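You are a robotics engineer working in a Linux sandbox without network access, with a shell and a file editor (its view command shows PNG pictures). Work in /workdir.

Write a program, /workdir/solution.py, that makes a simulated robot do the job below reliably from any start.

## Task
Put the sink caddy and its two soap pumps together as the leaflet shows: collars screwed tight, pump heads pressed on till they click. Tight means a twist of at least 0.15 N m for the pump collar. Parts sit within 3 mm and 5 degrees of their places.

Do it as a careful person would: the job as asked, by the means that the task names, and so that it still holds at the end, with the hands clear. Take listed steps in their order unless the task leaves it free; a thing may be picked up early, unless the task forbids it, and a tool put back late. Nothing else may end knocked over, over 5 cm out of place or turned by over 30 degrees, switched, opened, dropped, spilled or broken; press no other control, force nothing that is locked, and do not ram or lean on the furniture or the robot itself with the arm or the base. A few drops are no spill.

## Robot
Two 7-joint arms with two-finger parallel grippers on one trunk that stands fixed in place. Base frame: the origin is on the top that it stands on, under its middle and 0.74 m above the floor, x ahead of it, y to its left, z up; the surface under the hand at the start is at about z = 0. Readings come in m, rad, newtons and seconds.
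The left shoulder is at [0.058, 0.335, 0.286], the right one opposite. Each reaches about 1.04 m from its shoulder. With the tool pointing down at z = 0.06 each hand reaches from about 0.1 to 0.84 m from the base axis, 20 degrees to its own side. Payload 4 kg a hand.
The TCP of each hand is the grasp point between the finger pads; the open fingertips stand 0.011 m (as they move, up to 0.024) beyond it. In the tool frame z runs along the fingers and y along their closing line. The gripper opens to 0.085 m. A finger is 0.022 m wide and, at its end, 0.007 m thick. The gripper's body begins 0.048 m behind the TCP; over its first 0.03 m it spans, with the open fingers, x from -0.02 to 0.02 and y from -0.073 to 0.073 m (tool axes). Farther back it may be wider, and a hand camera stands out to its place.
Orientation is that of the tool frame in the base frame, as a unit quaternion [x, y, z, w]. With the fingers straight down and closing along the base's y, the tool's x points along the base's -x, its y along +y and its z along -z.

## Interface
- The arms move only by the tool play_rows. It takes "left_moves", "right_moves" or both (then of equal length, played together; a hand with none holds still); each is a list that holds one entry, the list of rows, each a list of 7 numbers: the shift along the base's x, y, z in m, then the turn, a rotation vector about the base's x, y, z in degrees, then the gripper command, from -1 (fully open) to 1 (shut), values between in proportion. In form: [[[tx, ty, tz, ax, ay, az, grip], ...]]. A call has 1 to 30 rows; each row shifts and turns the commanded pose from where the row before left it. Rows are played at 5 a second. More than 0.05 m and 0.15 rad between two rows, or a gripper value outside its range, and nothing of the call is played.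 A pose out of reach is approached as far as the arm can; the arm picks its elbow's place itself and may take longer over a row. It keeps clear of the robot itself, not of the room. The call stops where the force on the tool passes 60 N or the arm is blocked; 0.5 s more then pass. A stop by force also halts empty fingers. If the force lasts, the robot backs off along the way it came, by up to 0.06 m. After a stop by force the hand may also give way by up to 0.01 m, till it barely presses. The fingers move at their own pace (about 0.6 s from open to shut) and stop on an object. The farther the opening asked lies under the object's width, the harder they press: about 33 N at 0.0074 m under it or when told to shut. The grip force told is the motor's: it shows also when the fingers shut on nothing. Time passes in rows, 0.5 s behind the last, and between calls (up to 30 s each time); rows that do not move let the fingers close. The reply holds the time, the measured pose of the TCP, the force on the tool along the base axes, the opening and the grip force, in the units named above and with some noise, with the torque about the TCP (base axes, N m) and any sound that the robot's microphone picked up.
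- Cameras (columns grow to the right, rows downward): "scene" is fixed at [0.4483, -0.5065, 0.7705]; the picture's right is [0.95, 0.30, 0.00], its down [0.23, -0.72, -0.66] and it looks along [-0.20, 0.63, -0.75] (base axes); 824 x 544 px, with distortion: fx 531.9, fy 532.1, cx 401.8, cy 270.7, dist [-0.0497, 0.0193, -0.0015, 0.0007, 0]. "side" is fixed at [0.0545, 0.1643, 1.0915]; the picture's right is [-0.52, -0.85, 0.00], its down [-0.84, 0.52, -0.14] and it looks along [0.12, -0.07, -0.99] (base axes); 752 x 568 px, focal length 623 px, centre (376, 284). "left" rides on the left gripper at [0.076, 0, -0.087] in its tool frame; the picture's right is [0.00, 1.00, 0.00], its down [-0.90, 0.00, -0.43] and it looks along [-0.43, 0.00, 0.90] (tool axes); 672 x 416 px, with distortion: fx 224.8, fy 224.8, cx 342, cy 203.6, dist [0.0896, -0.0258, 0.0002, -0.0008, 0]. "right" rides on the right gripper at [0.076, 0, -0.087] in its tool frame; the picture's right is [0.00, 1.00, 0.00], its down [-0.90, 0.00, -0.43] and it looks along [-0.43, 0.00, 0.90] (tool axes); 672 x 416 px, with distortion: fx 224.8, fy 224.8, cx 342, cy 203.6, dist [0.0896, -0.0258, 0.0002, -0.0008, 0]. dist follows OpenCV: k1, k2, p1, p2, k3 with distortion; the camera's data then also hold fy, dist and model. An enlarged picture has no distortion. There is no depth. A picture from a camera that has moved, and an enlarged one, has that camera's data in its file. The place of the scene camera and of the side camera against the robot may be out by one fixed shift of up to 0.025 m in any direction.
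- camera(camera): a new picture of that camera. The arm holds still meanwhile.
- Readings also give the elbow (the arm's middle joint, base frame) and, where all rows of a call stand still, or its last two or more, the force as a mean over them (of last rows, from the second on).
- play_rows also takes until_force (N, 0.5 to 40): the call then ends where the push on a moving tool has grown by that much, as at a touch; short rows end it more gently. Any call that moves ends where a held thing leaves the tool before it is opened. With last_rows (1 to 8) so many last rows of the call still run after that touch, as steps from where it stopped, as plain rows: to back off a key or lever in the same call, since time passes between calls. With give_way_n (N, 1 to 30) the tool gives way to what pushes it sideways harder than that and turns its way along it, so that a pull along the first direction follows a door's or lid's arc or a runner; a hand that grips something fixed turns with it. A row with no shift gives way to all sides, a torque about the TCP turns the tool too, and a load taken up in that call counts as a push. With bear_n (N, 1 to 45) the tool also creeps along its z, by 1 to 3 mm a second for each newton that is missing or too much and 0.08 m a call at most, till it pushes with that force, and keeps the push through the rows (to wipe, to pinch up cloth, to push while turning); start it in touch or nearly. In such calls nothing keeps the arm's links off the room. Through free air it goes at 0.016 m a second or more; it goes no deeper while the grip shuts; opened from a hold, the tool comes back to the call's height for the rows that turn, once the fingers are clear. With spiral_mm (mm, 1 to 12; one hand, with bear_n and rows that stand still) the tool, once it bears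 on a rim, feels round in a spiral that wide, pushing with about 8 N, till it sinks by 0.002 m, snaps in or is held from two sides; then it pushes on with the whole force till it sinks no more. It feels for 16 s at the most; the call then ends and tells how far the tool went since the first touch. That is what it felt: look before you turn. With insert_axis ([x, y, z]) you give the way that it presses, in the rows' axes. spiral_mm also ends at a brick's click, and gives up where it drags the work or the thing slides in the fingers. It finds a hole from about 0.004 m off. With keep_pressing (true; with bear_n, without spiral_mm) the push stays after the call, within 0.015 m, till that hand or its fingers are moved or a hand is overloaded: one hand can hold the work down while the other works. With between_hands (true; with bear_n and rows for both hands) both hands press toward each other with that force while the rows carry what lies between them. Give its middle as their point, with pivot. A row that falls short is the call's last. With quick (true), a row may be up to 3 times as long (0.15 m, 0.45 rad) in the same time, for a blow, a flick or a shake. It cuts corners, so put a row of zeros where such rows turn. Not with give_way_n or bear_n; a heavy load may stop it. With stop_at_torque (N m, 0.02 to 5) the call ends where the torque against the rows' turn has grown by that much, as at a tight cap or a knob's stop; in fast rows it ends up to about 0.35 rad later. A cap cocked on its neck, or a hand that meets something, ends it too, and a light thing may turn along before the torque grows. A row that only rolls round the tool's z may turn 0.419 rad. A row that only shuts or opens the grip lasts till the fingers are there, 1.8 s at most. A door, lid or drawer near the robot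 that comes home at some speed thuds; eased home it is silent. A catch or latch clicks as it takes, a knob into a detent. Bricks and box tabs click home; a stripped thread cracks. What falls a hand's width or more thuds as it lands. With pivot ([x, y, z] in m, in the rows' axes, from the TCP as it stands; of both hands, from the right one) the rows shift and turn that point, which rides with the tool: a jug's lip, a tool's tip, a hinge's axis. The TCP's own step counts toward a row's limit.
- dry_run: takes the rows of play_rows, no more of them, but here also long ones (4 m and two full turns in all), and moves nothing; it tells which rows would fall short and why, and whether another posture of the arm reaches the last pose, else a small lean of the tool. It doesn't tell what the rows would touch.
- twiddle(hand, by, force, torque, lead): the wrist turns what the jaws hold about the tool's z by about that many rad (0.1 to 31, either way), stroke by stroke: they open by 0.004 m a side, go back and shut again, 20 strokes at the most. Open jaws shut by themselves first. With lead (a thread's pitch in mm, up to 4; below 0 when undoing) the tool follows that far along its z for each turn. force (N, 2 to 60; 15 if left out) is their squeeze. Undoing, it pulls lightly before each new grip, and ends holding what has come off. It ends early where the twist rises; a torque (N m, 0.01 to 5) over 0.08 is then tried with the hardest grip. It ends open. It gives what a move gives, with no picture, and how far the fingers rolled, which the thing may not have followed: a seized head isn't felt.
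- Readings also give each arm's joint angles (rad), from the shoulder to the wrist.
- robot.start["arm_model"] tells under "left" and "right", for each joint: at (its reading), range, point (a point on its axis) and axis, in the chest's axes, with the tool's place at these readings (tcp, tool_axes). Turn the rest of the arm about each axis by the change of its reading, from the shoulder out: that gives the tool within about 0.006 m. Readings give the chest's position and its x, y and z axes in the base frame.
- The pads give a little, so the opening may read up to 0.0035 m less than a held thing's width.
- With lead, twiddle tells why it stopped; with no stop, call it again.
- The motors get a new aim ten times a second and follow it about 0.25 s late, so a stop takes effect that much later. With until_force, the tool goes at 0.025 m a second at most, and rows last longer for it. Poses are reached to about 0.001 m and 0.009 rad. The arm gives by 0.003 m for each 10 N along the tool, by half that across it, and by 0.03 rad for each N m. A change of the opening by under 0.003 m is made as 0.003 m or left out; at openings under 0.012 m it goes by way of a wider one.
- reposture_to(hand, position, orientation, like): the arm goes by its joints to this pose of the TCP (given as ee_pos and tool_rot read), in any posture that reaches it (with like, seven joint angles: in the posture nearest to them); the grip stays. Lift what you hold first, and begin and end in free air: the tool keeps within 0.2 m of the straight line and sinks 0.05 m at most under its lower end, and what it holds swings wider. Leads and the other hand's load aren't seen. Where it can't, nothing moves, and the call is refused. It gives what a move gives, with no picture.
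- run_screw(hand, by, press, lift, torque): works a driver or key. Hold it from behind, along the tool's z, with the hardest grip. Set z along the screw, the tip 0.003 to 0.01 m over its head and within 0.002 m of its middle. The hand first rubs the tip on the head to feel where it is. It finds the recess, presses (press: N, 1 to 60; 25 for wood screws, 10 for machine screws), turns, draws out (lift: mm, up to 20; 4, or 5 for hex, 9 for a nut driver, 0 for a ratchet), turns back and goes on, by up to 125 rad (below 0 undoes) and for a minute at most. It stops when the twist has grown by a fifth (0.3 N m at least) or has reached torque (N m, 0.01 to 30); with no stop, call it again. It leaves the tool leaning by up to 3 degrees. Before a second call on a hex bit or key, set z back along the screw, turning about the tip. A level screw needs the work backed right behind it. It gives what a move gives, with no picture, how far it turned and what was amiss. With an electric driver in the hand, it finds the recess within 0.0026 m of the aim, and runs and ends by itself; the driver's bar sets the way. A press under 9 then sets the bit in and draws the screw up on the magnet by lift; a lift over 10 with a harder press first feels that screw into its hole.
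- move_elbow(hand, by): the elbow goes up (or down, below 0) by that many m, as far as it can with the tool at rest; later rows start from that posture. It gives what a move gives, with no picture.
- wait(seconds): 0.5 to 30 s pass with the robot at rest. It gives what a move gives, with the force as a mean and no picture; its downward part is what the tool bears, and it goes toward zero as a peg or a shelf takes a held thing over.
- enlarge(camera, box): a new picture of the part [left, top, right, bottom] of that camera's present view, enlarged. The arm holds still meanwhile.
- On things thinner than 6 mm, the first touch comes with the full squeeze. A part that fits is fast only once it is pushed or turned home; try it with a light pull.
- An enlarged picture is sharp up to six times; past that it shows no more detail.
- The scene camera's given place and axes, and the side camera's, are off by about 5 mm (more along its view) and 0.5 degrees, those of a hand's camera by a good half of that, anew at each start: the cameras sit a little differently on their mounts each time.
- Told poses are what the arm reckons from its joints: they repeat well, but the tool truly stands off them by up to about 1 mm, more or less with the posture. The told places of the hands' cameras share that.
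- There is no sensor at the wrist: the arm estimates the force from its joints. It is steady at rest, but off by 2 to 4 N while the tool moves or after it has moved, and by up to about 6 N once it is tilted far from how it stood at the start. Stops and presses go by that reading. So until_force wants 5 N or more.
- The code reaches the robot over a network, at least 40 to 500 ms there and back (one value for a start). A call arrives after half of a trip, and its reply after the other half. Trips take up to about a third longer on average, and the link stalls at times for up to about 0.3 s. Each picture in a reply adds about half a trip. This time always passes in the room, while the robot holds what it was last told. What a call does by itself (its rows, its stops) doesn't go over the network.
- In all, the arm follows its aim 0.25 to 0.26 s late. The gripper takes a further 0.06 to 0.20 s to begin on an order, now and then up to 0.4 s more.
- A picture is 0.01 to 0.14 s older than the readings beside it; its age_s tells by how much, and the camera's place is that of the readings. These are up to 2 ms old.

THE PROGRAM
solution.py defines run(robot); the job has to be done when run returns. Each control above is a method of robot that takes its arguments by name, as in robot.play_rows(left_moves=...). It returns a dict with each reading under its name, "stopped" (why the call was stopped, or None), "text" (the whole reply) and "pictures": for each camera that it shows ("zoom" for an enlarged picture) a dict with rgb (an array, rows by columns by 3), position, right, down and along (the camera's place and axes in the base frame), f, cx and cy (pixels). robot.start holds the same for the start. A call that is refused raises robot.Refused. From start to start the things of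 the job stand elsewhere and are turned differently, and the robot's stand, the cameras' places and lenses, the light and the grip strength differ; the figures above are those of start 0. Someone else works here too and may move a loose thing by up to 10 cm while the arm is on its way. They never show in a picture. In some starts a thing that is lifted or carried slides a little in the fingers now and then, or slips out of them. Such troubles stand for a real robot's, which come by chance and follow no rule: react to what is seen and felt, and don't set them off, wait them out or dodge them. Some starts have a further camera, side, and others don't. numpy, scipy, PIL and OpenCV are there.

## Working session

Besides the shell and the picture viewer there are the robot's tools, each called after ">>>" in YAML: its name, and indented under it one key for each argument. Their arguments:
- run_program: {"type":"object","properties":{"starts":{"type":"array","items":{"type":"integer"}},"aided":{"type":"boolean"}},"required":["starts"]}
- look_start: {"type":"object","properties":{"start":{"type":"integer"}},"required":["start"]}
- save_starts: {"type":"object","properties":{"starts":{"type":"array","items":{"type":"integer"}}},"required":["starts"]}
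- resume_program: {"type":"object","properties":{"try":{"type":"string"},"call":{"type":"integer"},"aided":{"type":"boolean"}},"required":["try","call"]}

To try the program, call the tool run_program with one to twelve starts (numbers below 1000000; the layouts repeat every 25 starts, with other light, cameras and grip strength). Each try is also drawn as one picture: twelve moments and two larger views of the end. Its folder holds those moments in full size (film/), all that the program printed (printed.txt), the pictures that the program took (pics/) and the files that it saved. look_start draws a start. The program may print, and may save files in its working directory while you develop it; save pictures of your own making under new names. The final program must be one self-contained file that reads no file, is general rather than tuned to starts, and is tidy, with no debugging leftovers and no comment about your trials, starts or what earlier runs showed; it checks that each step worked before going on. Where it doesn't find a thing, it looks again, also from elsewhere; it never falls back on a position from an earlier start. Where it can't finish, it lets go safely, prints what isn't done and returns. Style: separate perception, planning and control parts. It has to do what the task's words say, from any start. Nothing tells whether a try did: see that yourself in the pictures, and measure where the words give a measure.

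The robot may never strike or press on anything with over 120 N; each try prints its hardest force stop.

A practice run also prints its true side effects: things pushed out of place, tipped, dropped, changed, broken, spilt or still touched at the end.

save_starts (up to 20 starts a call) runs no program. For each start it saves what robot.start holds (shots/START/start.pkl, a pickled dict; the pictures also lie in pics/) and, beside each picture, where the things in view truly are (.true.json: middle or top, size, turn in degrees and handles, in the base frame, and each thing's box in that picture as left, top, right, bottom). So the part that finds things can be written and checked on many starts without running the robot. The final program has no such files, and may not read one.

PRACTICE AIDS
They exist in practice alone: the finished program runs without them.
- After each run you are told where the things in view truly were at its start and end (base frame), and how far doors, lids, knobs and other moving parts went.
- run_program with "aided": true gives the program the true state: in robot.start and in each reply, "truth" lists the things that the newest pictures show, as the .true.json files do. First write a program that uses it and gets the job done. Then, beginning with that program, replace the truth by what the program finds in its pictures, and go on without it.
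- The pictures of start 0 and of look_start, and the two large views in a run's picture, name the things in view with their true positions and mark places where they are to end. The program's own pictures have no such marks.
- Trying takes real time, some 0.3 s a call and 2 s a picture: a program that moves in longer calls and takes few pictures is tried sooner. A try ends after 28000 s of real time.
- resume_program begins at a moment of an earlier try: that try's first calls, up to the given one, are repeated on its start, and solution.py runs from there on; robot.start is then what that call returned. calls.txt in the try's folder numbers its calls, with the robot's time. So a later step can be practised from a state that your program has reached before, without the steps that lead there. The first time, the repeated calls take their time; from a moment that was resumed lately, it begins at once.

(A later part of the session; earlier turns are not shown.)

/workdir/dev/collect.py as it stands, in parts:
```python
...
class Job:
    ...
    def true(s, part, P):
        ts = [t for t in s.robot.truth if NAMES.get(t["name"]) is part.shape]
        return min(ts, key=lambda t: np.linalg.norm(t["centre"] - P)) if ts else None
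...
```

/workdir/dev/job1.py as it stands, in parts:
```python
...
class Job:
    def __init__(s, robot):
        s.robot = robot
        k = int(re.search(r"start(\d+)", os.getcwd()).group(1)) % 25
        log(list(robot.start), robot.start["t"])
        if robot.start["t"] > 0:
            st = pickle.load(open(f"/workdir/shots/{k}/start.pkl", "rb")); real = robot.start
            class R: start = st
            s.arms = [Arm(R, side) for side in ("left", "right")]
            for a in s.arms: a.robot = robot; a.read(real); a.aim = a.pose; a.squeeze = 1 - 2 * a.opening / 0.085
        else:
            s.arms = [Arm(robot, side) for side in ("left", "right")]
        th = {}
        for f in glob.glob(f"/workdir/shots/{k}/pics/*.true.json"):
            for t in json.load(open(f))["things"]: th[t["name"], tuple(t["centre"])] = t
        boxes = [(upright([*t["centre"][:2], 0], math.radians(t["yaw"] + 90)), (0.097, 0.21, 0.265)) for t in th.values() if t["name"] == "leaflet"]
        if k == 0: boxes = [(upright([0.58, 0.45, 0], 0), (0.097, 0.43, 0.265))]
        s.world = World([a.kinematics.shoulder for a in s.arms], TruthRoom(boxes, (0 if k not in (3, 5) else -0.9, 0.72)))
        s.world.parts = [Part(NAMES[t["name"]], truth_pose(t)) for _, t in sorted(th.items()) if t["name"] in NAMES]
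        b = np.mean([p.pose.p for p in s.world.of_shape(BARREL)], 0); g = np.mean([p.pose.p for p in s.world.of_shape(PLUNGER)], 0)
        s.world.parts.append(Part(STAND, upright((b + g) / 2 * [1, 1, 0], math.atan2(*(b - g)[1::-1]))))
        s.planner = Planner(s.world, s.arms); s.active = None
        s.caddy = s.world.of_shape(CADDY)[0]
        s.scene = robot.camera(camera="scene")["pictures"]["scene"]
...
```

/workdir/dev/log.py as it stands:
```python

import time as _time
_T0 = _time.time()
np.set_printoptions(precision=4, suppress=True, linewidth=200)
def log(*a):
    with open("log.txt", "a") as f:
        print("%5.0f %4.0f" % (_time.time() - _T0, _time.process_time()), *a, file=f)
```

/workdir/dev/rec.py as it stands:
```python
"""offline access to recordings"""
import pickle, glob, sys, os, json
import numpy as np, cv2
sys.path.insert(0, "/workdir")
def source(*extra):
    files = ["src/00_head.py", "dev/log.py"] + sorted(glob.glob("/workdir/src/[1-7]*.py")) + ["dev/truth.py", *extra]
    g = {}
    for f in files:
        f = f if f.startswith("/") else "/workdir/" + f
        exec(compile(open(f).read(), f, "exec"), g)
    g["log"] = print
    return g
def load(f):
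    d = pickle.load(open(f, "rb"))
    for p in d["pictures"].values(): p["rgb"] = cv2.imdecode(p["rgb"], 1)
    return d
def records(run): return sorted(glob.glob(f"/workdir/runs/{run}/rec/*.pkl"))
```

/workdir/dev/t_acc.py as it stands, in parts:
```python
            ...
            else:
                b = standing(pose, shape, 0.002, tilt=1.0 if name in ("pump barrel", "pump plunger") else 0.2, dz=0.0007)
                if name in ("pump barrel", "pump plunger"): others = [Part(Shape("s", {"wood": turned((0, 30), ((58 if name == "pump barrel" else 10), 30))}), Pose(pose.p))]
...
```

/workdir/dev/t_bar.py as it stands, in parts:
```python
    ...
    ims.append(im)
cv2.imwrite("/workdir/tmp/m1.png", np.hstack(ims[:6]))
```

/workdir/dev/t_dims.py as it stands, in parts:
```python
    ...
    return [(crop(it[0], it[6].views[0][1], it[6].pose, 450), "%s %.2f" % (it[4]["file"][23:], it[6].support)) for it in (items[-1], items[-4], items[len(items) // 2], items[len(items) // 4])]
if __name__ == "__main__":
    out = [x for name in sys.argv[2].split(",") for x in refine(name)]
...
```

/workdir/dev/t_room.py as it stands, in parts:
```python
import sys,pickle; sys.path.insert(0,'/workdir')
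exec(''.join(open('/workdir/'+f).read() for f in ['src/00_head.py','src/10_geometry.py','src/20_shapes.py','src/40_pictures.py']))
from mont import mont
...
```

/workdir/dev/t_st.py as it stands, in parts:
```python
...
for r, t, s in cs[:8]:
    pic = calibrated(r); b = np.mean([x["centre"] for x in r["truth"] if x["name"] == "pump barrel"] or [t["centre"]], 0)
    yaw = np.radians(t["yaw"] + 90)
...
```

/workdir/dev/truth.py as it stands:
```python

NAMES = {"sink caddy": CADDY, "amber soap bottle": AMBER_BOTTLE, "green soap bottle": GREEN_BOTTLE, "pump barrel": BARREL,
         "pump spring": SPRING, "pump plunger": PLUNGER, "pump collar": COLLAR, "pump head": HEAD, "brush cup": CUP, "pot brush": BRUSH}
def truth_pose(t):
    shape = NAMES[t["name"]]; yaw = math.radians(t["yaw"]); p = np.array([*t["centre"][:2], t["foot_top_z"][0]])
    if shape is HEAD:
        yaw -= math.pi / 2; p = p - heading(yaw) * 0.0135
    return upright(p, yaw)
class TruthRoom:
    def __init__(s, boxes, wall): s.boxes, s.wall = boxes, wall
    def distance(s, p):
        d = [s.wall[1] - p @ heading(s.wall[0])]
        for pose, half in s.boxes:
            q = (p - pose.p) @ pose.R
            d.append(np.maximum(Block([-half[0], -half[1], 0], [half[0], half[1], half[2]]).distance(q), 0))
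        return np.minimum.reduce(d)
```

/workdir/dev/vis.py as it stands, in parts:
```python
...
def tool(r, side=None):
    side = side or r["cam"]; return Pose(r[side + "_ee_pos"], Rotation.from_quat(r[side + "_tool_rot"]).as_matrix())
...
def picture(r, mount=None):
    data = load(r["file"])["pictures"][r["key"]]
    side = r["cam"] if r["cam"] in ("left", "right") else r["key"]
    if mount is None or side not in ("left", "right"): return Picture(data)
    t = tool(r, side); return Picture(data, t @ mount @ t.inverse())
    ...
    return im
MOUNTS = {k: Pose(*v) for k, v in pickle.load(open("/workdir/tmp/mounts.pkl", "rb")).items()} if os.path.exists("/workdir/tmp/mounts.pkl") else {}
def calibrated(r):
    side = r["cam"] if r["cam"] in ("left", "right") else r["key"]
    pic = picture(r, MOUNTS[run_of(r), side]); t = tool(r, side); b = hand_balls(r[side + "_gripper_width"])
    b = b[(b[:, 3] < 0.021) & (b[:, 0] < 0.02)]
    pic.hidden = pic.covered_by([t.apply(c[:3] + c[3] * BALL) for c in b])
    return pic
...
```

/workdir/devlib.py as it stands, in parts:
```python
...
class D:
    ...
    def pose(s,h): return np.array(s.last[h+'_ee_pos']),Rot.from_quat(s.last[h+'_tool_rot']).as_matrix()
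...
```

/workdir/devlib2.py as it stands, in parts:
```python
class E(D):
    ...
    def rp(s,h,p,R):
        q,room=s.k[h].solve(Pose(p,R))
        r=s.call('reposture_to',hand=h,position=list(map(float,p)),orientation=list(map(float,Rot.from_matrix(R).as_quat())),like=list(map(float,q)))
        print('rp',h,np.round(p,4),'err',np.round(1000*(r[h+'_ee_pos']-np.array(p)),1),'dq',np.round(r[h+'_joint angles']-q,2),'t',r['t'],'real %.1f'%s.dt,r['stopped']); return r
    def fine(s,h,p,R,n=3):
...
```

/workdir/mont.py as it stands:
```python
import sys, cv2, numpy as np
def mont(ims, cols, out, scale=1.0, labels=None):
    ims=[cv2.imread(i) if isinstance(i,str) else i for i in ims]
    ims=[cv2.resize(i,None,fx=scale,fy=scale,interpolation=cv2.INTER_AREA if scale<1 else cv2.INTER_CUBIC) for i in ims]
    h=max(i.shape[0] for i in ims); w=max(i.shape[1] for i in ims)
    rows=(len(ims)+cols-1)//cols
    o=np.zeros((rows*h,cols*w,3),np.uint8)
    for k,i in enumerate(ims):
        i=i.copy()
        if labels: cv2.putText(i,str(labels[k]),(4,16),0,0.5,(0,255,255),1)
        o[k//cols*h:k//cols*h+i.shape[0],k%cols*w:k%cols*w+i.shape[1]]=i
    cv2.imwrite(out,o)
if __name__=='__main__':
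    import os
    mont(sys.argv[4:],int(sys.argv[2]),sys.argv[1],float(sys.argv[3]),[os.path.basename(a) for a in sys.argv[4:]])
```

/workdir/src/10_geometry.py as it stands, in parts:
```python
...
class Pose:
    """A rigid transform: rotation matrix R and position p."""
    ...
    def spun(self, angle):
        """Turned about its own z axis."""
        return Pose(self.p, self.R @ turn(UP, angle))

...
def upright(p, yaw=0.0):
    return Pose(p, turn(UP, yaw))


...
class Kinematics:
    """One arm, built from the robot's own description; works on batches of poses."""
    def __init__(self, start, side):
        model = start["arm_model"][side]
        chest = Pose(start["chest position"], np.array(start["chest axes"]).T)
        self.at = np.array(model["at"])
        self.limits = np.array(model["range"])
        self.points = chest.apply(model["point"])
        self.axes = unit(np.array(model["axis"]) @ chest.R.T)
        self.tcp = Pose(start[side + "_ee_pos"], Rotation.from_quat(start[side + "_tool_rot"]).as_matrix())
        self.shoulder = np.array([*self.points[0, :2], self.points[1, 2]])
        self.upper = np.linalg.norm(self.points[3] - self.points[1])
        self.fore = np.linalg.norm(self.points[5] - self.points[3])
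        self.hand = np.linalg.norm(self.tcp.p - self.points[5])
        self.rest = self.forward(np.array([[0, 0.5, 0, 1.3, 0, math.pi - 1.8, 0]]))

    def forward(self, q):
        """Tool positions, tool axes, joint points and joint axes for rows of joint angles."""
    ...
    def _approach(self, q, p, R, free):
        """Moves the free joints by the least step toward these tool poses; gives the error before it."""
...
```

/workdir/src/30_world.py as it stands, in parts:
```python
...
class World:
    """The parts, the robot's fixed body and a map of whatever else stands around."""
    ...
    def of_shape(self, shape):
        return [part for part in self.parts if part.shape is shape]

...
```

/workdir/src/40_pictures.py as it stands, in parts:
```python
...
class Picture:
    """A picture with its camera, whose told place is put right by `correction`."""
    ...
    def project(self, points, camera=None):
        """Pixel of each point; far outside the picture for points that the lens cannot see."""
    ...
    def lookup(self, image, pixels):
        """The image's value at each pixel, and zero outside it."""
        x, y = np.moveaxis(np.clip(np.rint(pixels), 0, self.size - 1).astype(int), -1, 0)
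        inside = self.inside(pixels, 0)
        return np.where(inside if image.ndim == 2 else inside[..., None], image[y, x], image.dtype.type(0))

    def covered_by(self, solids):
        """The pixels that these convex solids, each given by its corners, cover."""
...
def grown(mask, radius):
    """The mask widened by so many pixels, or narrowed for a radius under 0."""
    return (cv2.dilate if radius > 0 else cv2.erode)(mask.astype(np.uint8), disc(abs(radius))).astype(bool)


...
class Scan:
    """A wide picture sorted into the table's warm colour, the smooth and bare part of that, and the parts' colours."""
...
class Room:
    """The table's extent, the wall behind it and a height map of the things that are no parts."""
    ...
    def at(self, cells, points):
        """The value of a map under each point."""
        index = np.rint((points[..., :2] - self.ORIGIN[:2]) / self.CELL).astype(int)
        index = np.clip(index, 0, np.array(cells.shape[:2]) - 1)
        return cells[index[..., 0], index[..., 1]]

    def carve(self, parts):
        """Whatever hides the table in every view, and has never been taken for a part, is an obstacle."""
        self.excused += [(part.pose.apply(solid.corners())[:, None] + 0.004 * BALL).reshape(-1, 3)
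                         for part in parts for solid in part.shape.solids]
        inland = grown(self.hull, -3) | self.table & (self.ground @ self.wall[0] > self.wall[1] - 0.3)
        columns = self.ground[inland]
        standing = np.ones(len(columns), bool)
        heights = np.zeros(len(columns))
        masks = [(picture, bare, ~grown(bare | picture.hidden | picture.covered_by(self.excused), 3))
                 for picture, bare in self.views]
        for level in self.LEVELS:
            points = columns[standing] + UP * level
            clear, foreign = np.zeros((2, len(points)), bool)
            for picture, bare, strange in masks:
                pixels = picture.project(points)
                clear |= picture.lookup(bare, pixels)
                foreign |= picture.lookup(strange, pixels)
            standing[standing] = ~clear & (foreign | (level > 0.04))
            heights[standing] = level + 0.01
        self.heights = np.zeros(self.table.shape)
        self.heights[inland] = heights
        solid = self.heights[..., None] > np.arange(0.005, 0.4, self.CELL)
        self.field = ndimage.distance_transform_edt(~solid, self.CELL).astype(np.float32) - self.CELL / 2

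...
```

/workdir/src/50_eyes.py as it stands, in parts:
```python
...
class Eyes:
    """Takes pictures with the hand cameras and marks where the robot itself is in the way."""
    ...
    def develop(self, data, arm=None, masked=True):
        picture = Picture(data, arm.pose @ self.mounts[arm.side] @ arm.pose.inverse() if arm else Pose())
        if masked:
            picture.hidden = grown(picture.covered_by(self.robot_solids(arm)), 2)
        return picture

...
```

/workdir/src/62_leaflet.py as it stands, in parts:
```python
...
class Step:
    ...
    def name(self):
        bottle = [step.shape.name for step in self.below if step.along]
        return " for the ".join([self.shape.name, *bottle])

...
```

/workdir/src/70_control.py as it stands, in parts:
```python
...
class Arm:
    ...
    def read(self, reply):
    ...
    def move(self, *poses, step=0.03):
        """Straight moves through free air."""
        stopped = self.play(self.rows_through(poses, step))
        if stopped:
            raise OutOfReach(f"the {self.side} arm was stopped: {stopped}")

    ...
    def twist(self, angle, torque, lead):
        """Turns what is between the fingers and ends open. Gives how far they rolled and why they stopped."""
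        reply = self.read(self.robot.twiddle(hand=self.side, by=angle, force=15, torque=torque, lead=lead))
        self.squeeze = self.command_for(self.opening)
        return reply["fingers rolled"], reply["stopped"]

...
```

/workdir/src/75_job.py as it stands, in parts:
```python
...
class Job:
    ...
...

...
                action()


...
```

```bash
        part = self.dock.arm.let_go()
        part.carrier = carrier
        self.world.move(part, pose)
        self.dock.arm.set_opening(part.shape.width + RELEASE_PLAY)
        return part

    # ---- taking and leaving ----

    def take(self, part, dock):
        self.reach_for(part, dock, part.shape.width + FINGER_PLAY)
        self.grip(part)
        self.withdraw()

    def bring(self, arm, berth):
        """Carries the held part over a berth; tells whether the arm can leave it there."""
        docks = self.planner.puts(arm, arm.in_hand, berth)
        if docks:
            self.enter(docks[0])
        return bool(docks)

    def check_hold(self, pose):
        """Aims the held part at a pose, as it sits in the fingers now. A spring's coils would mislead the fit."""
        arm = self.dock.arm
        if arm.held.shape is not SPRING:
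            self.inspector.measure_held(arm)
        self.dock.reseat(pose, arm.in_hand)

    def set_down(self, arm, berths):
        """Leaves the held part on the table, at the first of the berths that the arm can reach."""
        berth = next((berth for berth in berths if self.bring(arm, berth)), None)
        if not berth:
            raise Trouble(f"there is no room to put the {arm.held.shape.name} down")
        self.check_hold(berth.pose)
        arm.move(self.dock.above(0.02), step=0.02)
        arm.feel(self.dock.above(-0.003 if berth.shape is SPRING else -0.008))
        self.release(berth.pose)
        self.withdraw()

    def aim_at(self, step):
        """Measures the step's guide from beside the held part and from right over it."""
        dock, arm, guide = self.dock, self.dock.arm, step.guide.part
        aside = dock.hover.shifted(-0.035 * heading(math.atan2(*(dock.tool.R @ [0.076, 0, -0.1])[1::-1])))
        self.rise_to(dock.rise)
        if guide.shape is not CADDY and np.isfinite(self.planner.strain(arm, [aside], arm.opening, arm.load)[0]):
            arm.move(aside)
        pictures = {part: self.sight(part) for part in dict.fromkeys([step.carrier, guide])}
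        dock.reseat(step.seat, arm.in_hand)
        arm.move(dock.above(step.depth + 0.045))
        for part, earlier in pictures.items():
            self.sight(part, earlier)
        self.check_hold(step.seat)

    def fit(self, arm, step):
        """Puts the held part into its seat, trying a little to either side where it catches."""
        if not self.bring(arm, step.berth):
            raise Blocked(f"the {step.name} cannot be fitted as it is held")
        way_in = {SPRING: self.drop_in, COLLAR: self.slip_over, HEAD: self.press_on}.get(step.shape, self.slide_in)
        for peck in self.PECKS:
            self.aim_at(step)
            self.dock.reseat(step.seat.shifted(peck * np.cross(UP, arm.pose.R[:, 1])), arm.in_hand)
            if way_in(step):
                step.part = self.release(upright(arm.carried.p, self.dock.pose.yaw), step.carrier)
                return
        self.planner.refuse(arm, self.dock.tool)
        raise Blocked(f"the {step.name} does not go in")

    def lower(self, start, end, **touch):
        """Feels down between two heights over the seat, and gives the height at which the part has stopped."""
        dock, arm = self.dock, self.dock.arm
        if start:
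            arm.settle(dock.above(start))
        arm.feel(arm.pose.raised(dock.above(end).p[2] - arm.pose.p[2]), **touch)
        return arm.carried.p[2] - dock.pose.p[2]

    def slide_in(self, step):
        """For a part that goes in until it stands."""
        left = self.lower(step.depth + 0.006, -0.006, step=0.003)
        if left > 0.005 and step.guide.shape is CADDY:
            self.dock.arm.wiggle_in()
            left = self.lower(None, -0.006, step=0.003)
        return left < 0.005

    def drop_in(self, step):
        """For the spring, which is let go once it is well inside the barrel; any touch means that it is not."""
        dock, arm = self.dock, self.dock.arm
        arm.settle(dock.above(step.depth + 0.014))
        return not arm.feel(dock.tool, force=5, step=0.002)

    def slip_over(self, step):
        """For the collar: over the plunger's rod first, and then onto the bottle's neck."""
        dock, arm = self.dock, self.dock.arm
        if self.lower(step.depth + 0.006, 0.018, step=0.003) > 0.021:
            return False
        dock.reseat(Pose([*step.carrier.top[:2], dock.pose.p[2]], dock.pose.R), arm.in_hand)
        return self.lower(0.012, -0.006, step=0.002) < 0.0035

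    def press_on(self, step):
        """For the head, which goes onto the rod and is pressed till it clicks."""
        self.dock.arm.sounds = ""
        if self.lower(step.depth + 0.006, 0.0, step=0.002) > 0.0105:
            return False
        self.press_home()
        return True

    def press_home(self):
        for force in (18, 26):
            if "snap" not in self.dock.arm.sounds:
                self.lower(None, -0.012, force=force, step=0.001)

    # ---- finishing ----

    def screw(self, step):
        """Turns a collar, stroke by stroke, until it is tight."""
        collar = step.part
        dock, stroke = min((self.planner.stroke(arm, collar, SCREWING_OPENING) for arm in self.planner.arms),
                           key=lambda choice: choice[0].cost + 0.3 * (choice[0].arm is not self.planner.working))
        if not np.isfinite(dock.cost):
            raise Trouble(f"no hand can turn the {step.name}")
        arm = dock.arm
        self.reach_for(collar, dock, SCREWING_OPENING)
        start = Pose([*dock.tool.p[:2], step.carrier.top[2] + fingertip(COLLAR.width)], dock.tool.R)
        turned = 0.0
        while turned < 10 * math.pi:
            rolled, stopped = arm.twist(stroke, self.TIGHT, self.THREAD_LEAD)
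            turned += rolled
            if stopped:
                break
            arm.roll(-rolled)
            arm.settle(start)
        self.dock.tool = arm.pose
        if not stopped or "torque" not in stopped:
            raise Trouble(f"the {step.name} does not get tight: {stopped}")
EOF
sed -i '1i import contextlib' src/00_head.py
cat > src/75_job.py <<'EOF'


# ======================================================================================
# The job
# ======================================================================================

class Job:
    """Works through the leaflet, checks each step, and sets right what goes wrong on the way."""

    ATTEMPTS = 10

    def __init__(self, robot):
        self.robot = robot
        self.arms = [Arm(robot, side) for side in ("left", "right")]
        self.world = World([arm.kinematics.shoulder for arm in self.arms], Room(), kit())
        self.planner = Planner(self.world, self.arms)
        self.eyes = Eyes(robot, self.arms, self.world)
        self.inspector = Inspector(self.eyes, self.world)
        self.hands = Handling(self.world, self.planner, self.eyes, self.inspector)
        self.survey = Survey(self.world, self.planner, self.eyes)
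        self.caddy, = self.world.of_shape(CADDY)
        self.steps = leaflet(self.caddy)

    @property
    def holder(self):
        return next((arm for arm in self.arms if arm.held), None)

    @property
    def lost(self):
        """The parts whose place is unknown and does not follow from that of a carrier."""
        held = [arm.held for arm in self.arms]
        return [part for part in self.world.parts if not part.known and not part.carrier and part not in held]

    # ---- looking ----

    def look(self, arm, fallen):
        if not arm.held:
            arm.set_opening(WIDEST_OPENING)
        self.survey.note(self.inspector.look_for(arm, self.lost, fallen))

    def look_from_elsewhere(self, interest, wanted, fallen, least=5.0):
        """Takes the best new view that an arm can get to; tells whether there was one."""
        for arm, pose in itertools.islice(self.survey.best_views(interest, wanted, least), 6):
            with contextlib.suppress(OutOfReach):
                self.hands.travel(arm, pose)
                self.look(arm, fallen)
                return True
        return False

    def explore(self):
        """Finds the parts and maps what else stands around them."""
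        for arm in self.arms:
            self.eyes.calibrate(arm)
            self.look(arm, fallen=False)
        for wanted in (2, 4):
            while self.lost and self.look_from_elsewhere(1.0, wanted, fallen=wanted > 2, least=10 / wanted):
                pass
        if self.lost:
            raise Trouble("not found: " + ", ".join(part.shape.name for part in self.lost))
        while self.look_from_elsewhere(ramp(self.survey.distance_from(self.world.parts), 0.28, 0.14), 2, False, least=12):
            pass
        self.world.room.carve(self.world.placed)

    def search(self):
        """Looks for lost parts, first around where they last were and then all over the table."""
        self.survey.begin_anew()
        self.inspector.rejected.clear()
        self.look(self.planner.working or self.arms[0], fallen=True)
        for reach, wanted, views in ((0.12, 3, 4), (0.35, 2, 5), (2.0, 2, 8)):
            for _ in range(views):
                if not self.lost:
                    return
                interest = np.exp(-(self.survey.distance_from(self.lost) / reach) ** 2)
                if not self.look_from_elsewhere(interest, wanted, fallen=True, least=1.0):
                    break
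        if self.lost:
            raise Trouble("not found again: " + ", ".join(part.shape.name for part in self.lost))

    # ---- the steps ----

    def place_caddy(self):
        """Chooses the caddy's front, and moves the caddy if the arms cannot work well where it stands."""
        site = Site(self.planner)
        cost, pose = site.as_it_stands()
        if cost > site.GOOD + 2:
            pick, berth = site.elsewhere(cost - 1)
            if pick:
                self.hands.take(self.caddy, pick)
                self.hands.set_down(pick.arm, [berth])
                cost, pose = site.as_it_stands()
        self.world.move(self.caddy, pose)

    def fetch(self, step):
        """Takes a part for the step into a hand that can fit it, by way of the table if need be."""
        fitted = [other.part for other in self.steps]
        parts = [part for part in self.world.of_shape(step.shape) if part not in fitted]
        for _ in range(4):
            part, (pick, _) = min(((part, self.planner.best_pick(part, step.berth)) for part in parts), key=lambda x: x[1][1])
            if pick:
                return self.hands.take(part, pick)
            for part in parts:
                pick, stop = self.planner.detour(part, step.berth)
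                if pick:
                    self.hands.take(part, pick)
                    self.hands.set_down(pick.arm, itertools.chain([stop], self.planner.resting_places(part.shape, stop.pose.p)))
                    break
            else:
                break
        raise Trouble(f"no hand can get at the {step.name}")

    def put_aside(self):
        arm = self.holder
        self.hands.set_down(arm, self.planner.resting_places(arm.held.shape, arm.pose.p))

    def perform(self, step):
        if not step.part:
            if not self.holder:
                self.fetch(step)
            try:
                self.hands.fit(self.holder, step)
            except Blocked:
                self.hands.withdraw()
                self.put_aside()
                raise
            if step.shape is SPRING:
                self.world.move(step.part, step.seat.raised(-step.sinks))
            self.hands.withdraw()
        if step.shape is COLLAR:
            self.hands.screw(step)
            self.world.move(step.part, step.part.pose.raised(-step.sinks))
            self.hands.withdraw()
        step.done = True

    def persist(self, action, *arguments):
        """Repeats an action until it has worked, looking first for whatever has gone astray."""
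        for _ in range(self.ATTEMPTS):
            try:
                self.hands.withdraw()
                if self.lost:
                    self.search()
                return action(*arguments)
            except Trouble as trouble:
                print(f"Setback: {trouble}.")
                if isinstance(trouble, Slipped):
                    self.arms[0].rest(2)
        raise Trouble("too many setbacks")

    def carry_out(self):
        self.explore()
        self.persist(self.place_caddy)
        for step in self.steps:
            self.persist(self.perform, step)

    def stand_clear(self):
        """Puts down whatever is still held and takes both hands away."""
        for action in (self.hands.withdraw, lambda: self.holder and self.put_aside(), self.hands.withdraw,
                       *(functools.partial(self.hands.park, arm) for arm in self.arms)):
            with contextlib.suppress(Trouble, self.robot.Refused):
                action()


def run(robot):
    job = Job(robot)
    try:
        job.carry_out()
    except (Trouble, robot.Refused) as trouble:
        print(f"Cannot go on: {trouble}.")
    job.stand_clear()
    undone = [step.name for step in job.steps if not step.done]
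    print("Not done: " + ", ".join(undone) if undone else "All steps are done.")
EOF
cat src/00_head.py
```

```text
import contextlib
import copy
import functools
import itertools
import math

import cv2
import numpy as np
from scipy import ndimage, optimize, spatial
from scipy.sparse import csgraph
from scipy.spatial.transform import Rotation

STRAIGHTEST_ELBOW = 0.3
```

```bash
cd /workdir/dev; cat > mkrooms.py <<'EOF'
"""rooms (uncarved views) for layouts 0-11 from the recorded surveys"""
from rec import *
G = source(); globals().update({k: v for k, v in G.items() if not k.startswith("__")})
MOUNTS = {k: Pose(*v) for k, v in pickle.load(open("/workdir/tmp/mounts.pkl", "rb")).items()}
RUNS = ["015_start0", "015_start26"] + ["017_start%d" % k for k in range(27, 37)]
def true_parts(k):
    th = {}
    for f in glob.glob(f"/workdir/shots/{k}/pics/*.true.json"):
        for t in json.load(open(f))["things"]: th[t["name"], tuple(t["centre"])] = t
    return th
for k, run in enumerate(RUNS):
    fs = records(run); st = load(fs[0]); st["text"] = ""
    class R: start = st
    arms = [Arm(R, s) for s in ("left", "right")]; world = World([a.kinematics.shoulder for a in arms], Room(), kit())
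    eyes = Eyes(R, arms, world); eyes.mounts = {a.side: MOUNTS[run, a.side] for a in arms}
    for a in arms: world.room.add(Scan(eyes.develop(st["pictures"][a.side], a)))
    th = true_parts(k); n = 0
    for f in fs[1:]:
        d = pickle.load(open(f, "rb"))
        if d["tag"] != "survey": continue
        d = load(f); d["text"] = ""
        for a in arms: a.read(d)
        world.room.add(Scan(eyes.develop(d["pictures"][d["cam"]], {a.side: a for a in arms}[d["cam"]]))); n += 1
        for t in d["truth"]:
            if not any(t["name"] == a and np.linalg.norm(np.subtract(b, t["centre"])) < 0.01 for a, b in th): th[t["name"], tuple(t["centre"])] = t
    b, g = (np.mean([t["centre"] for t in th.values() if t["name"] == nm], 0) for nm in ("pump barrel", "pump plunger"))
    world.move(world.of_shape(STAND)[0], upright((b + g) / 2 * [1, 1, 0], math.atan2(*(b - g)[1::-1])))
    for t in th.values():
        if t["name"] in NAMES and NAMES[t["name"]] not in (BARREL, PLUNGER):
            world.move(next(p for p in world.of_shape(NAMES[t["name"]]) if not p.known), truth_pose(t))
    r = world.room; r.carve(world.placed)
    im = np.dstack([r.table * 60, r.bare * 90, np.clip(r.heights * 700 + 60 * (r.heights > 0), 0, 255)]).astype(np.uint8)
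    for p in world.placed:
        for c in np.rint((p.corners - r.ORIGIN) / r.CELL).astype(int): im[c[0], c[1]] = 255
    for s in world.shoulders + [np.zeros(3)]:
        c = np.rint((s - r.ORIGIN) / r.CELL).astype(int); cv2.circle(im, (c[1], c[0]), 5, (0, 255, 255), 1)
    cv2.imwrite(f"/workdir/tmp/room{k}.png", cv2.resize(im[::-1, ::-1], None, fx=2, fy=2, interpolation=cv2.INTER_NEAREST))
    print(k, n, r.wall, [p.shape.name for p in world.parts if not p.known], flush=True)
    pickle.dump(dict(room={a: b for a, b in r.__dict__.items() if a not in ("views",)}, poses=[(p.pose.p, p.pose.R) for p in world.parts]), open(f"/workdir/tmp/room{k}.pkl", "wb"))
from mont import mont
mont([cv2.imread(f"/workdir/tmp/room{k}.png") for k in range(12)], 3, "/workdir/tmp/m1.png", 1, list(map(str, range(12))))
EOF
time python3 mkrooms.py
```

```text
0 16 (array([1., 0., 0.], dtype=float32), np.float64(0.73)) []
1 16 (array([ 1.    , -0.0061, -0.    ], dtype=float32), np.float64(0.6858056329190733)) []
2 12 (array([ 1.    , -0.0057, -0.    ], dtype=float32), np.float64(0.7362521186750383)) []
3 12 (array([ 0.7198, -0.6941, -0.    ], dtype=float32), np.float64(0.5504237818717956)) []
4 12 (array([ 1.    , -0.0088, -0.    ], dtype=float32), np.float64(0.7335996980965137)) []
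5 12 (array([ 0.7163, -0.6978, -0.    ], dtype=float32), np.float64(0.5386518150568009)) []
6 12 (array([ 1.    , -0.0066, -0.    ], dtype=float32), np.float64(0.6861694209836425)) []
7 12 (array([1., 0., 0.], dtype=float32), np.float64(0.6900000000000002)) []
8 12 (array([1.    , 0.0071, 0.    ], dtype=float32), np.float64(0.736695511424914)) []
9 12 (array([1., 0., 0.], dtype=float32), np.float64(0.6800000000000002)) []
10 12 (array([ 1., -0., -0.], dtype=float32), np.float64(0.74)) []
11 12 (array([ 1.    , -0.0085, -0.    ], dtype=float32), np.float64(0.6830520142614843)) []
real	0m27.069s
user	0m24.448s
sys	0m1.710s
```

View /workdir/tmp/m1.png

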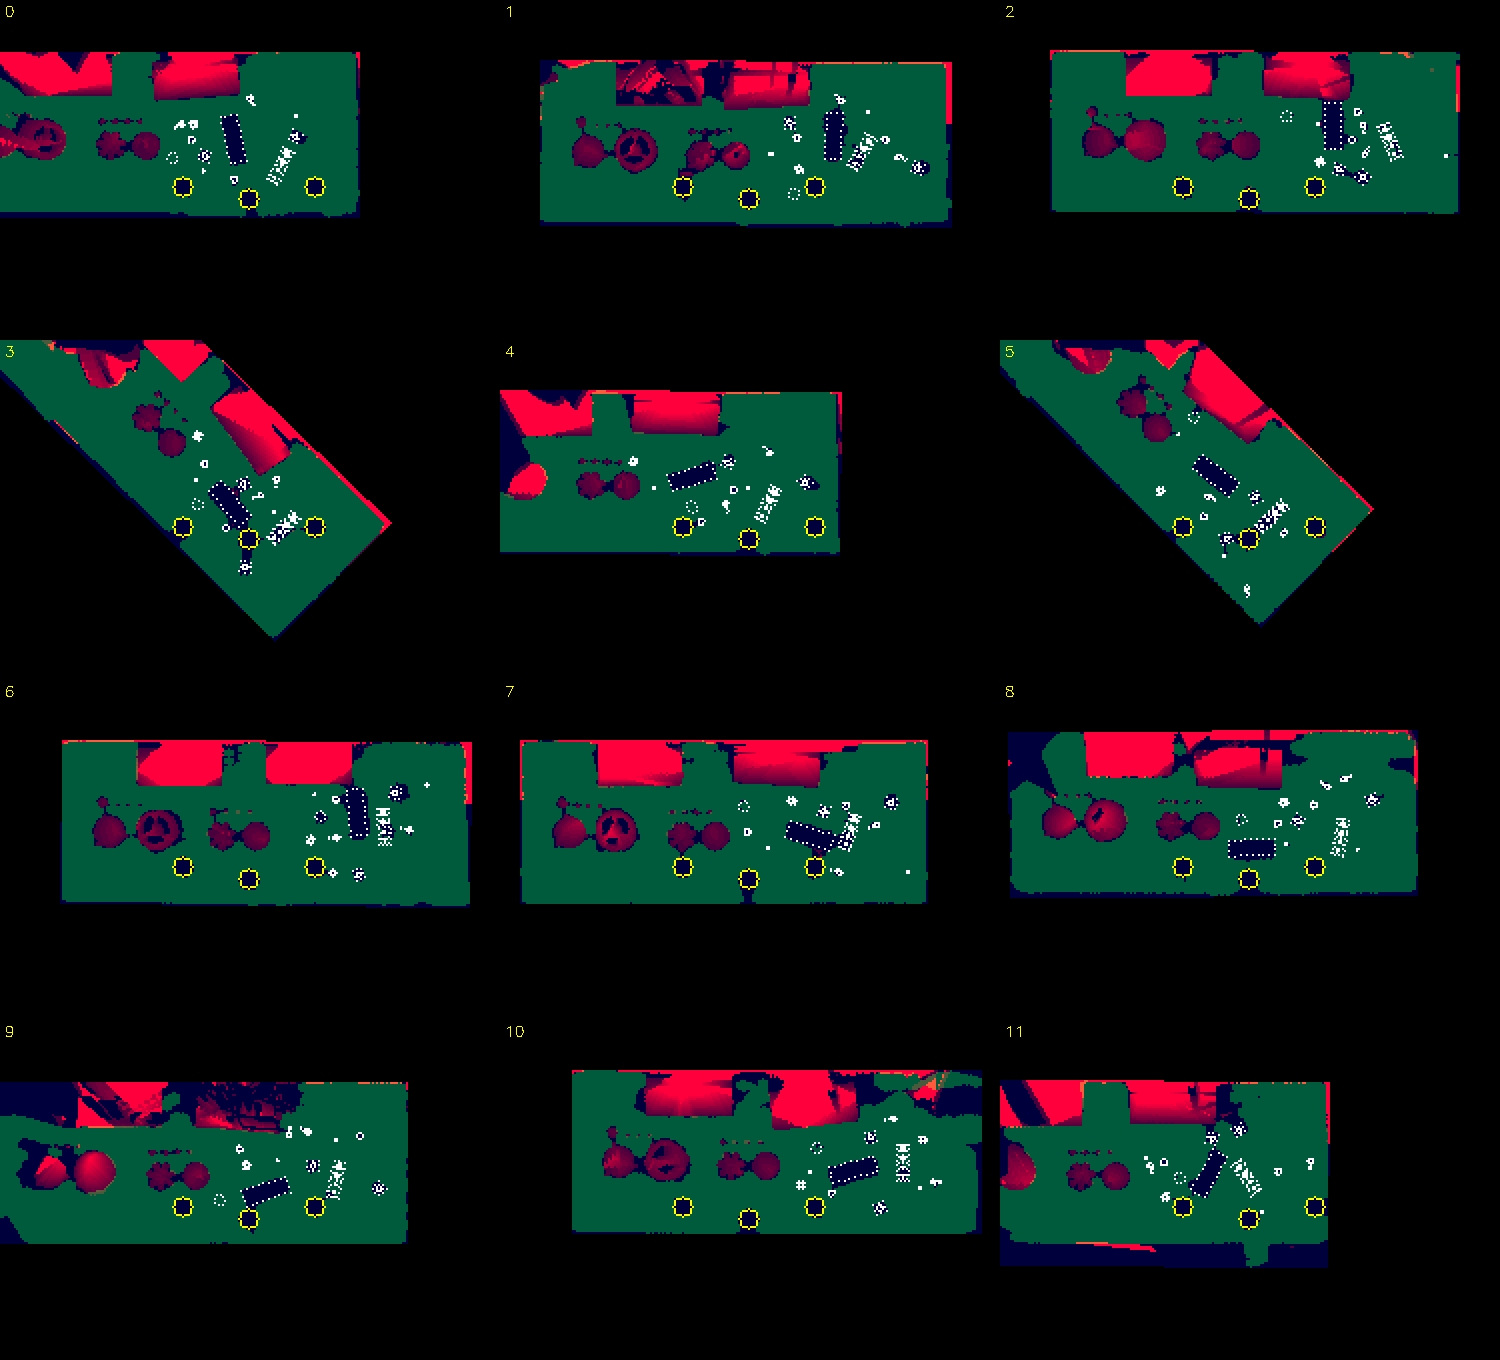

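```bash
cd /workdir/dev; cat > t_mask.py <<'EOF'
from rec import *
from mont import mont
G = source(); globals().update({k: v for k, v in G.items() if not k.startswith("__")})
ims=[]
for run in sys.argv[1:]:
    n=0
    for f in records(run)[1:]:
        d = pickle.load(open(f, "rb"))
        if d["tag"] != "survey": continue
        d = load(f); pic = Picture(d["pictures"][d["cam"]])
        lf = [t for t in d["truth"] if t["name"] == "leaflet"]
        if not lf: continue
        sc = Scan(pic); im = pic.rgb[..., ::-1].copy()
        im2 = im.copy(); im2[sc.table] = (0.5*im2[sc.table] + [0, 127, 0]).astype(np.uint8); im2[sc.bare] = (0.5*im[sc.bare] + [127, 0, 0]).astype(np.uint8)
        ims += [im, im2]; n+=1
        if n==3: break
mont(ims, 4, "/workdir/tmp/m1.png", 0.62)
EOF
python3 t_mask.py 017_start34 015_start26
```

```text
(no output)
```

View /workdir/tmp/m1.png

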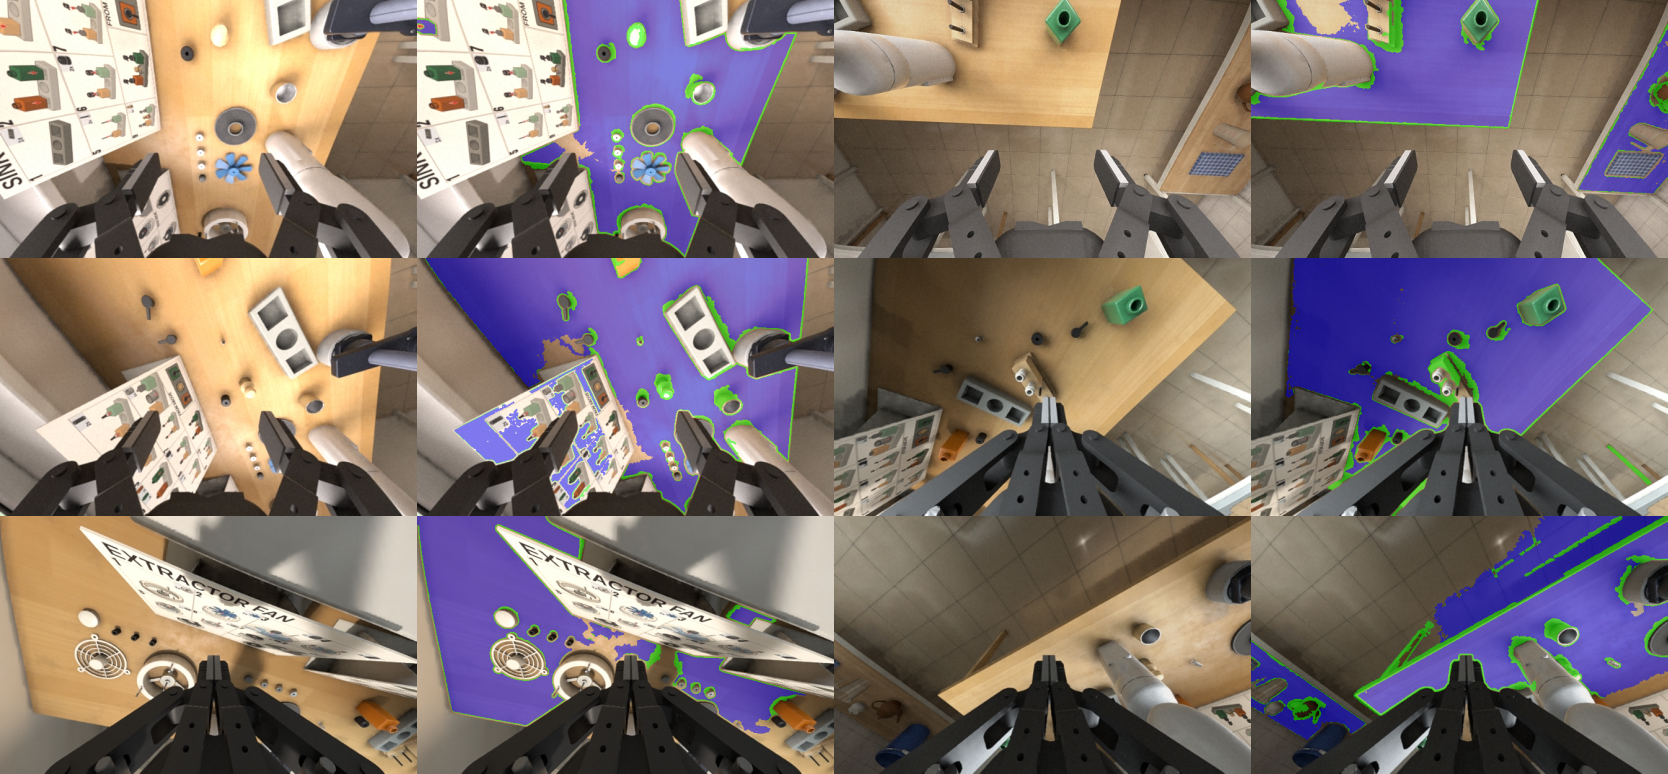

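```bash
cd /workdir; python3 - <<'EOF'
p='src/40_pictures.py'; s=open(p).read()
s=s.replace('''                pixels = picture.project(points)
                clear |= picture.lookup(bare, pixels)
''','''                pixels, eye = picture.project(points), picture.camera.p
                behind = eye + (points - eye) * eye[2] / max(eye[2] - level, 0.001)
                clear |= picture.lookup(bare, pixels) & self.at(surely_bare, behind)
''')
s=s.replace('''        columns = self.ground[inland]
''','''        columns, surely_bare = self.ground[inland], self.hull & (self.votes[0] > self.votes[1])
''')
s=s.replace('''        masks = [(picture, bare, ~grown(bare | picture.hidden | picture.covered_by(self.excused), 3))
''','''        masks = [(picture, bare, ~grown(bare | picture.hidden | picture.covered_by(self.excused), 3))
''')
open(p,'w').write(s)
EOF
cd dev; python3 mkrooms.py >/dev/null
cat > sim.py <<'EOF'
"""offline run of the job's logic with a kinematic robot and perfect sight"""
from rec import *
import time, traceback
G = source(); globals().update({k: v for k, v in G.items() if not k.startswith("__")})
np.set_printoptions(precision=3, suppress=True, linewidth=200)
VERBOSE = os.environ.get("V")
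class Fake:
    class Refused(Exception): pass
    def __init__(s, k):
        s.start = pickle.load(open(f"/workdir/shots/{k}/start.pkl", "rb")); s.t = 0; s.n = dict(rows=0, repost=0)
        s.kin = {d: Kinematics(s.start, d) for d in ("left", "right")}
        s.q = {d: np.array(s.start[d + "_joint angles"]) for d in s.kin}; s.w = {d: 0.085 for d in s.kin}; s.turned = 0
    def pose(s, d): p, R, _, _ = s.kin[d].forward(s.q[d][None]); return Pose(p[0], R[0])
    def reply(s, stopped=None, **more):
        r = dict(stopped=stopped, text="", **more)
        for d in s.kin:
            P = s.pose(d); r.update({d + "_ee_pos": P.p, d + "_tool_rot": Rotation.from_matrix(P.R).as_quat(), d + "_joint angles": s.q[d].copy(), d + "_gripper_width": s.w[d]})
        return r
    def goto(s, d, P):
        q = s.q[d][None].copy()
        for _ in range(3): s.kin[d]._approach(q, P.p[None], P.R[None], list(range(7)))
        s.q[d] = np.clip(q[0], *s.kin[d].limits.T)
    def play_rows(s, until_force=None, **k):
        d = "left" if "left_moves" in k else "right"; rows = k[d + "_moves"][0]; P = s.pose(d); dock = s.job.hands.dock; s.t += 0.7
        arm = s.job.arms[d == "right"]
        for row in rows:
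            assert np.linalg.norm(row[:3]) <= 0.05 and np.linalg.norm(np.radians(row[3:6])) <= 0.419
            P = Pose(P.p + row[:3], Rotation.from_rotvec(row[3:6], degrees=True).as_matrix() @ P.R); s.t += 0.2
            if until_force and arm.held and P.p[2] < dock.tool.p[2] - 0.0005:
                s.goto(d, dock.tool); r = s.reply("touch"); r["text"] = "heard: snap"; return r
            s.goto(d, P); w = (1 - row[6]) / 2 * 0.085
            s.w[d] = dock.shape.width if row[6] == 1 and dock else (s.w[d] if row[6] == 1 else w)
        return s.reply()
    def reposture_to(s, hand, position, orientation, like):
        s.t += 1.25 + 2.8 * np.abs(s.q[hand] - like).max(); s.n["repost"] += 1
        s.q[hand] = np.array(like); s.goto(hand, Pose(position, Rotation.from_quat(orientation).as_matrix())); return s.reply()
    def twiddle(s, hand, by, **k):
        s.t += 4.5 + 2 * by; s.turned += by; done = s.turned > 18.8
        P = s.pose(hand)
        for a in np.linspace(0, by, 12): s.goto(hand, P.spun(a))
        if done: s.turned = 0
        return s.reply("torque" if done else None, **{"fingers rolled": by})
    def wait(s, seconds): return s.reply()
def simulate(k, change=None):
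    robot = Fake(k); job = robot.job = Job(robot); data = pickle.load(open(f"/workdir/tmp/room{k}.pkl", "rb"))
    job.world.room.__dict__.update(data["room"])
    for part, (p, R) in zip(job.world.parts, data["poses"]): part.pose, part.known = Pose(p, R), True
    job.explore = lambda: None
    job.eyes.close = lambda *a, **k: None
    job.inspector.measure = lambda *a, **k: True
    job.inspector.measure_held = lambda *a, **k: None
    job.inspector.seated = lambda *a, **k: 0.0
    if change: change(job)
    notes = []
    enter = job.hands.enter
    def logged(dock):
        tilt = math.degrees(math.acos(min(1, -dock.tool.R[2, 2]))) * np.sign(dock.tool.R[2, 0])
        notes.append("%s%s:%s%.0f(%.1f)" % ("+" if dock.arm.held else "", dock.shape.name[:4], dock.arm.side[0], tilt, dock.cost))
        if VERBOSE: print(notes[-1], dock.tool.p, "t %.0f cpu %.0f" % (robot.t, time.process_time()), flush=True)
        enter(dock)
    job.hands.enter = logged
    c0 = time.process_time()
    try: job.carry_out()
    except Trouble as e: print("FAILED", e)
    job.stand_clear()
    print(k, "done", sum(s.done for s in job.steps), "t %.0f cpu %.0f" % (robot.t, time.process_time() - c0), robot.n, "parked", len(job.hands.parked)); print("   ", " ".join(notes), flush=True)
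    return job
if __name__ == "__main__":
    for k in map(int, sys.argv[1:]): simulate(k)
EOF
export OMP_NUM_THREADS=1; V=1 timeout 500 python3 sim.py 0
```

```text
ambe:r0(1.0) [0.216 0.221 0.081] t 1 cpu 66
Setback: the right arm has no free way there.
ambe:r0(0.8) [0.216 0.221 0.081] t 1 cpu 66
Setback: the right arm has no free way there.
ambe:r0(0.8) [0.216 0.221 0.081] t 1 cpu 67
Setback: the right arm has no free way there.
ambe:r0(1.4) [0.216 0.221 0.069] t 1 cpu 68
Setback: the right arm has no free way there.
ambe:r0(1.5) [0.216 0.221 0.069] t 1 cpu 68
Setback: the right arm has no free way there.
ambe:r0(1.5) [0.216 0.221 0.069] t 6 cpu 69
Setback: the right arm has no free way there.
ambe:r30(1.3) [0.222 0.219 0.083] t 6 cpu 69
Setback: the right arm has no free way there.
ambe:r0(2.2) [0.216 0.221 0.069] t 6 cpu 70
Setback: the right arm has no free way there.
ambe:r0(2.3) [0.216 0.221 0.069] t 6 cpu 71
Setback: the right arm has no free way there.
ambe:r0(2.3) [0.216 0.221 0.069] t 6 cpu 71
Setback: the right arm has no free way there.
FAILED too many setbacks
0 done 0 t 6 cpu 70 {'rows': 0, 'repost': 0} parked 1
    ambe:r0(1.0) ambe:r0(0.8) ambe:r0(0.8) ambe:r0(1.4) ambe:r0(1.5) ambe:r0(1.5) ambe:r30(1.3) ambe:r0(2.2) ambe:r0(2.3) ambe:r0(2.3)
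```

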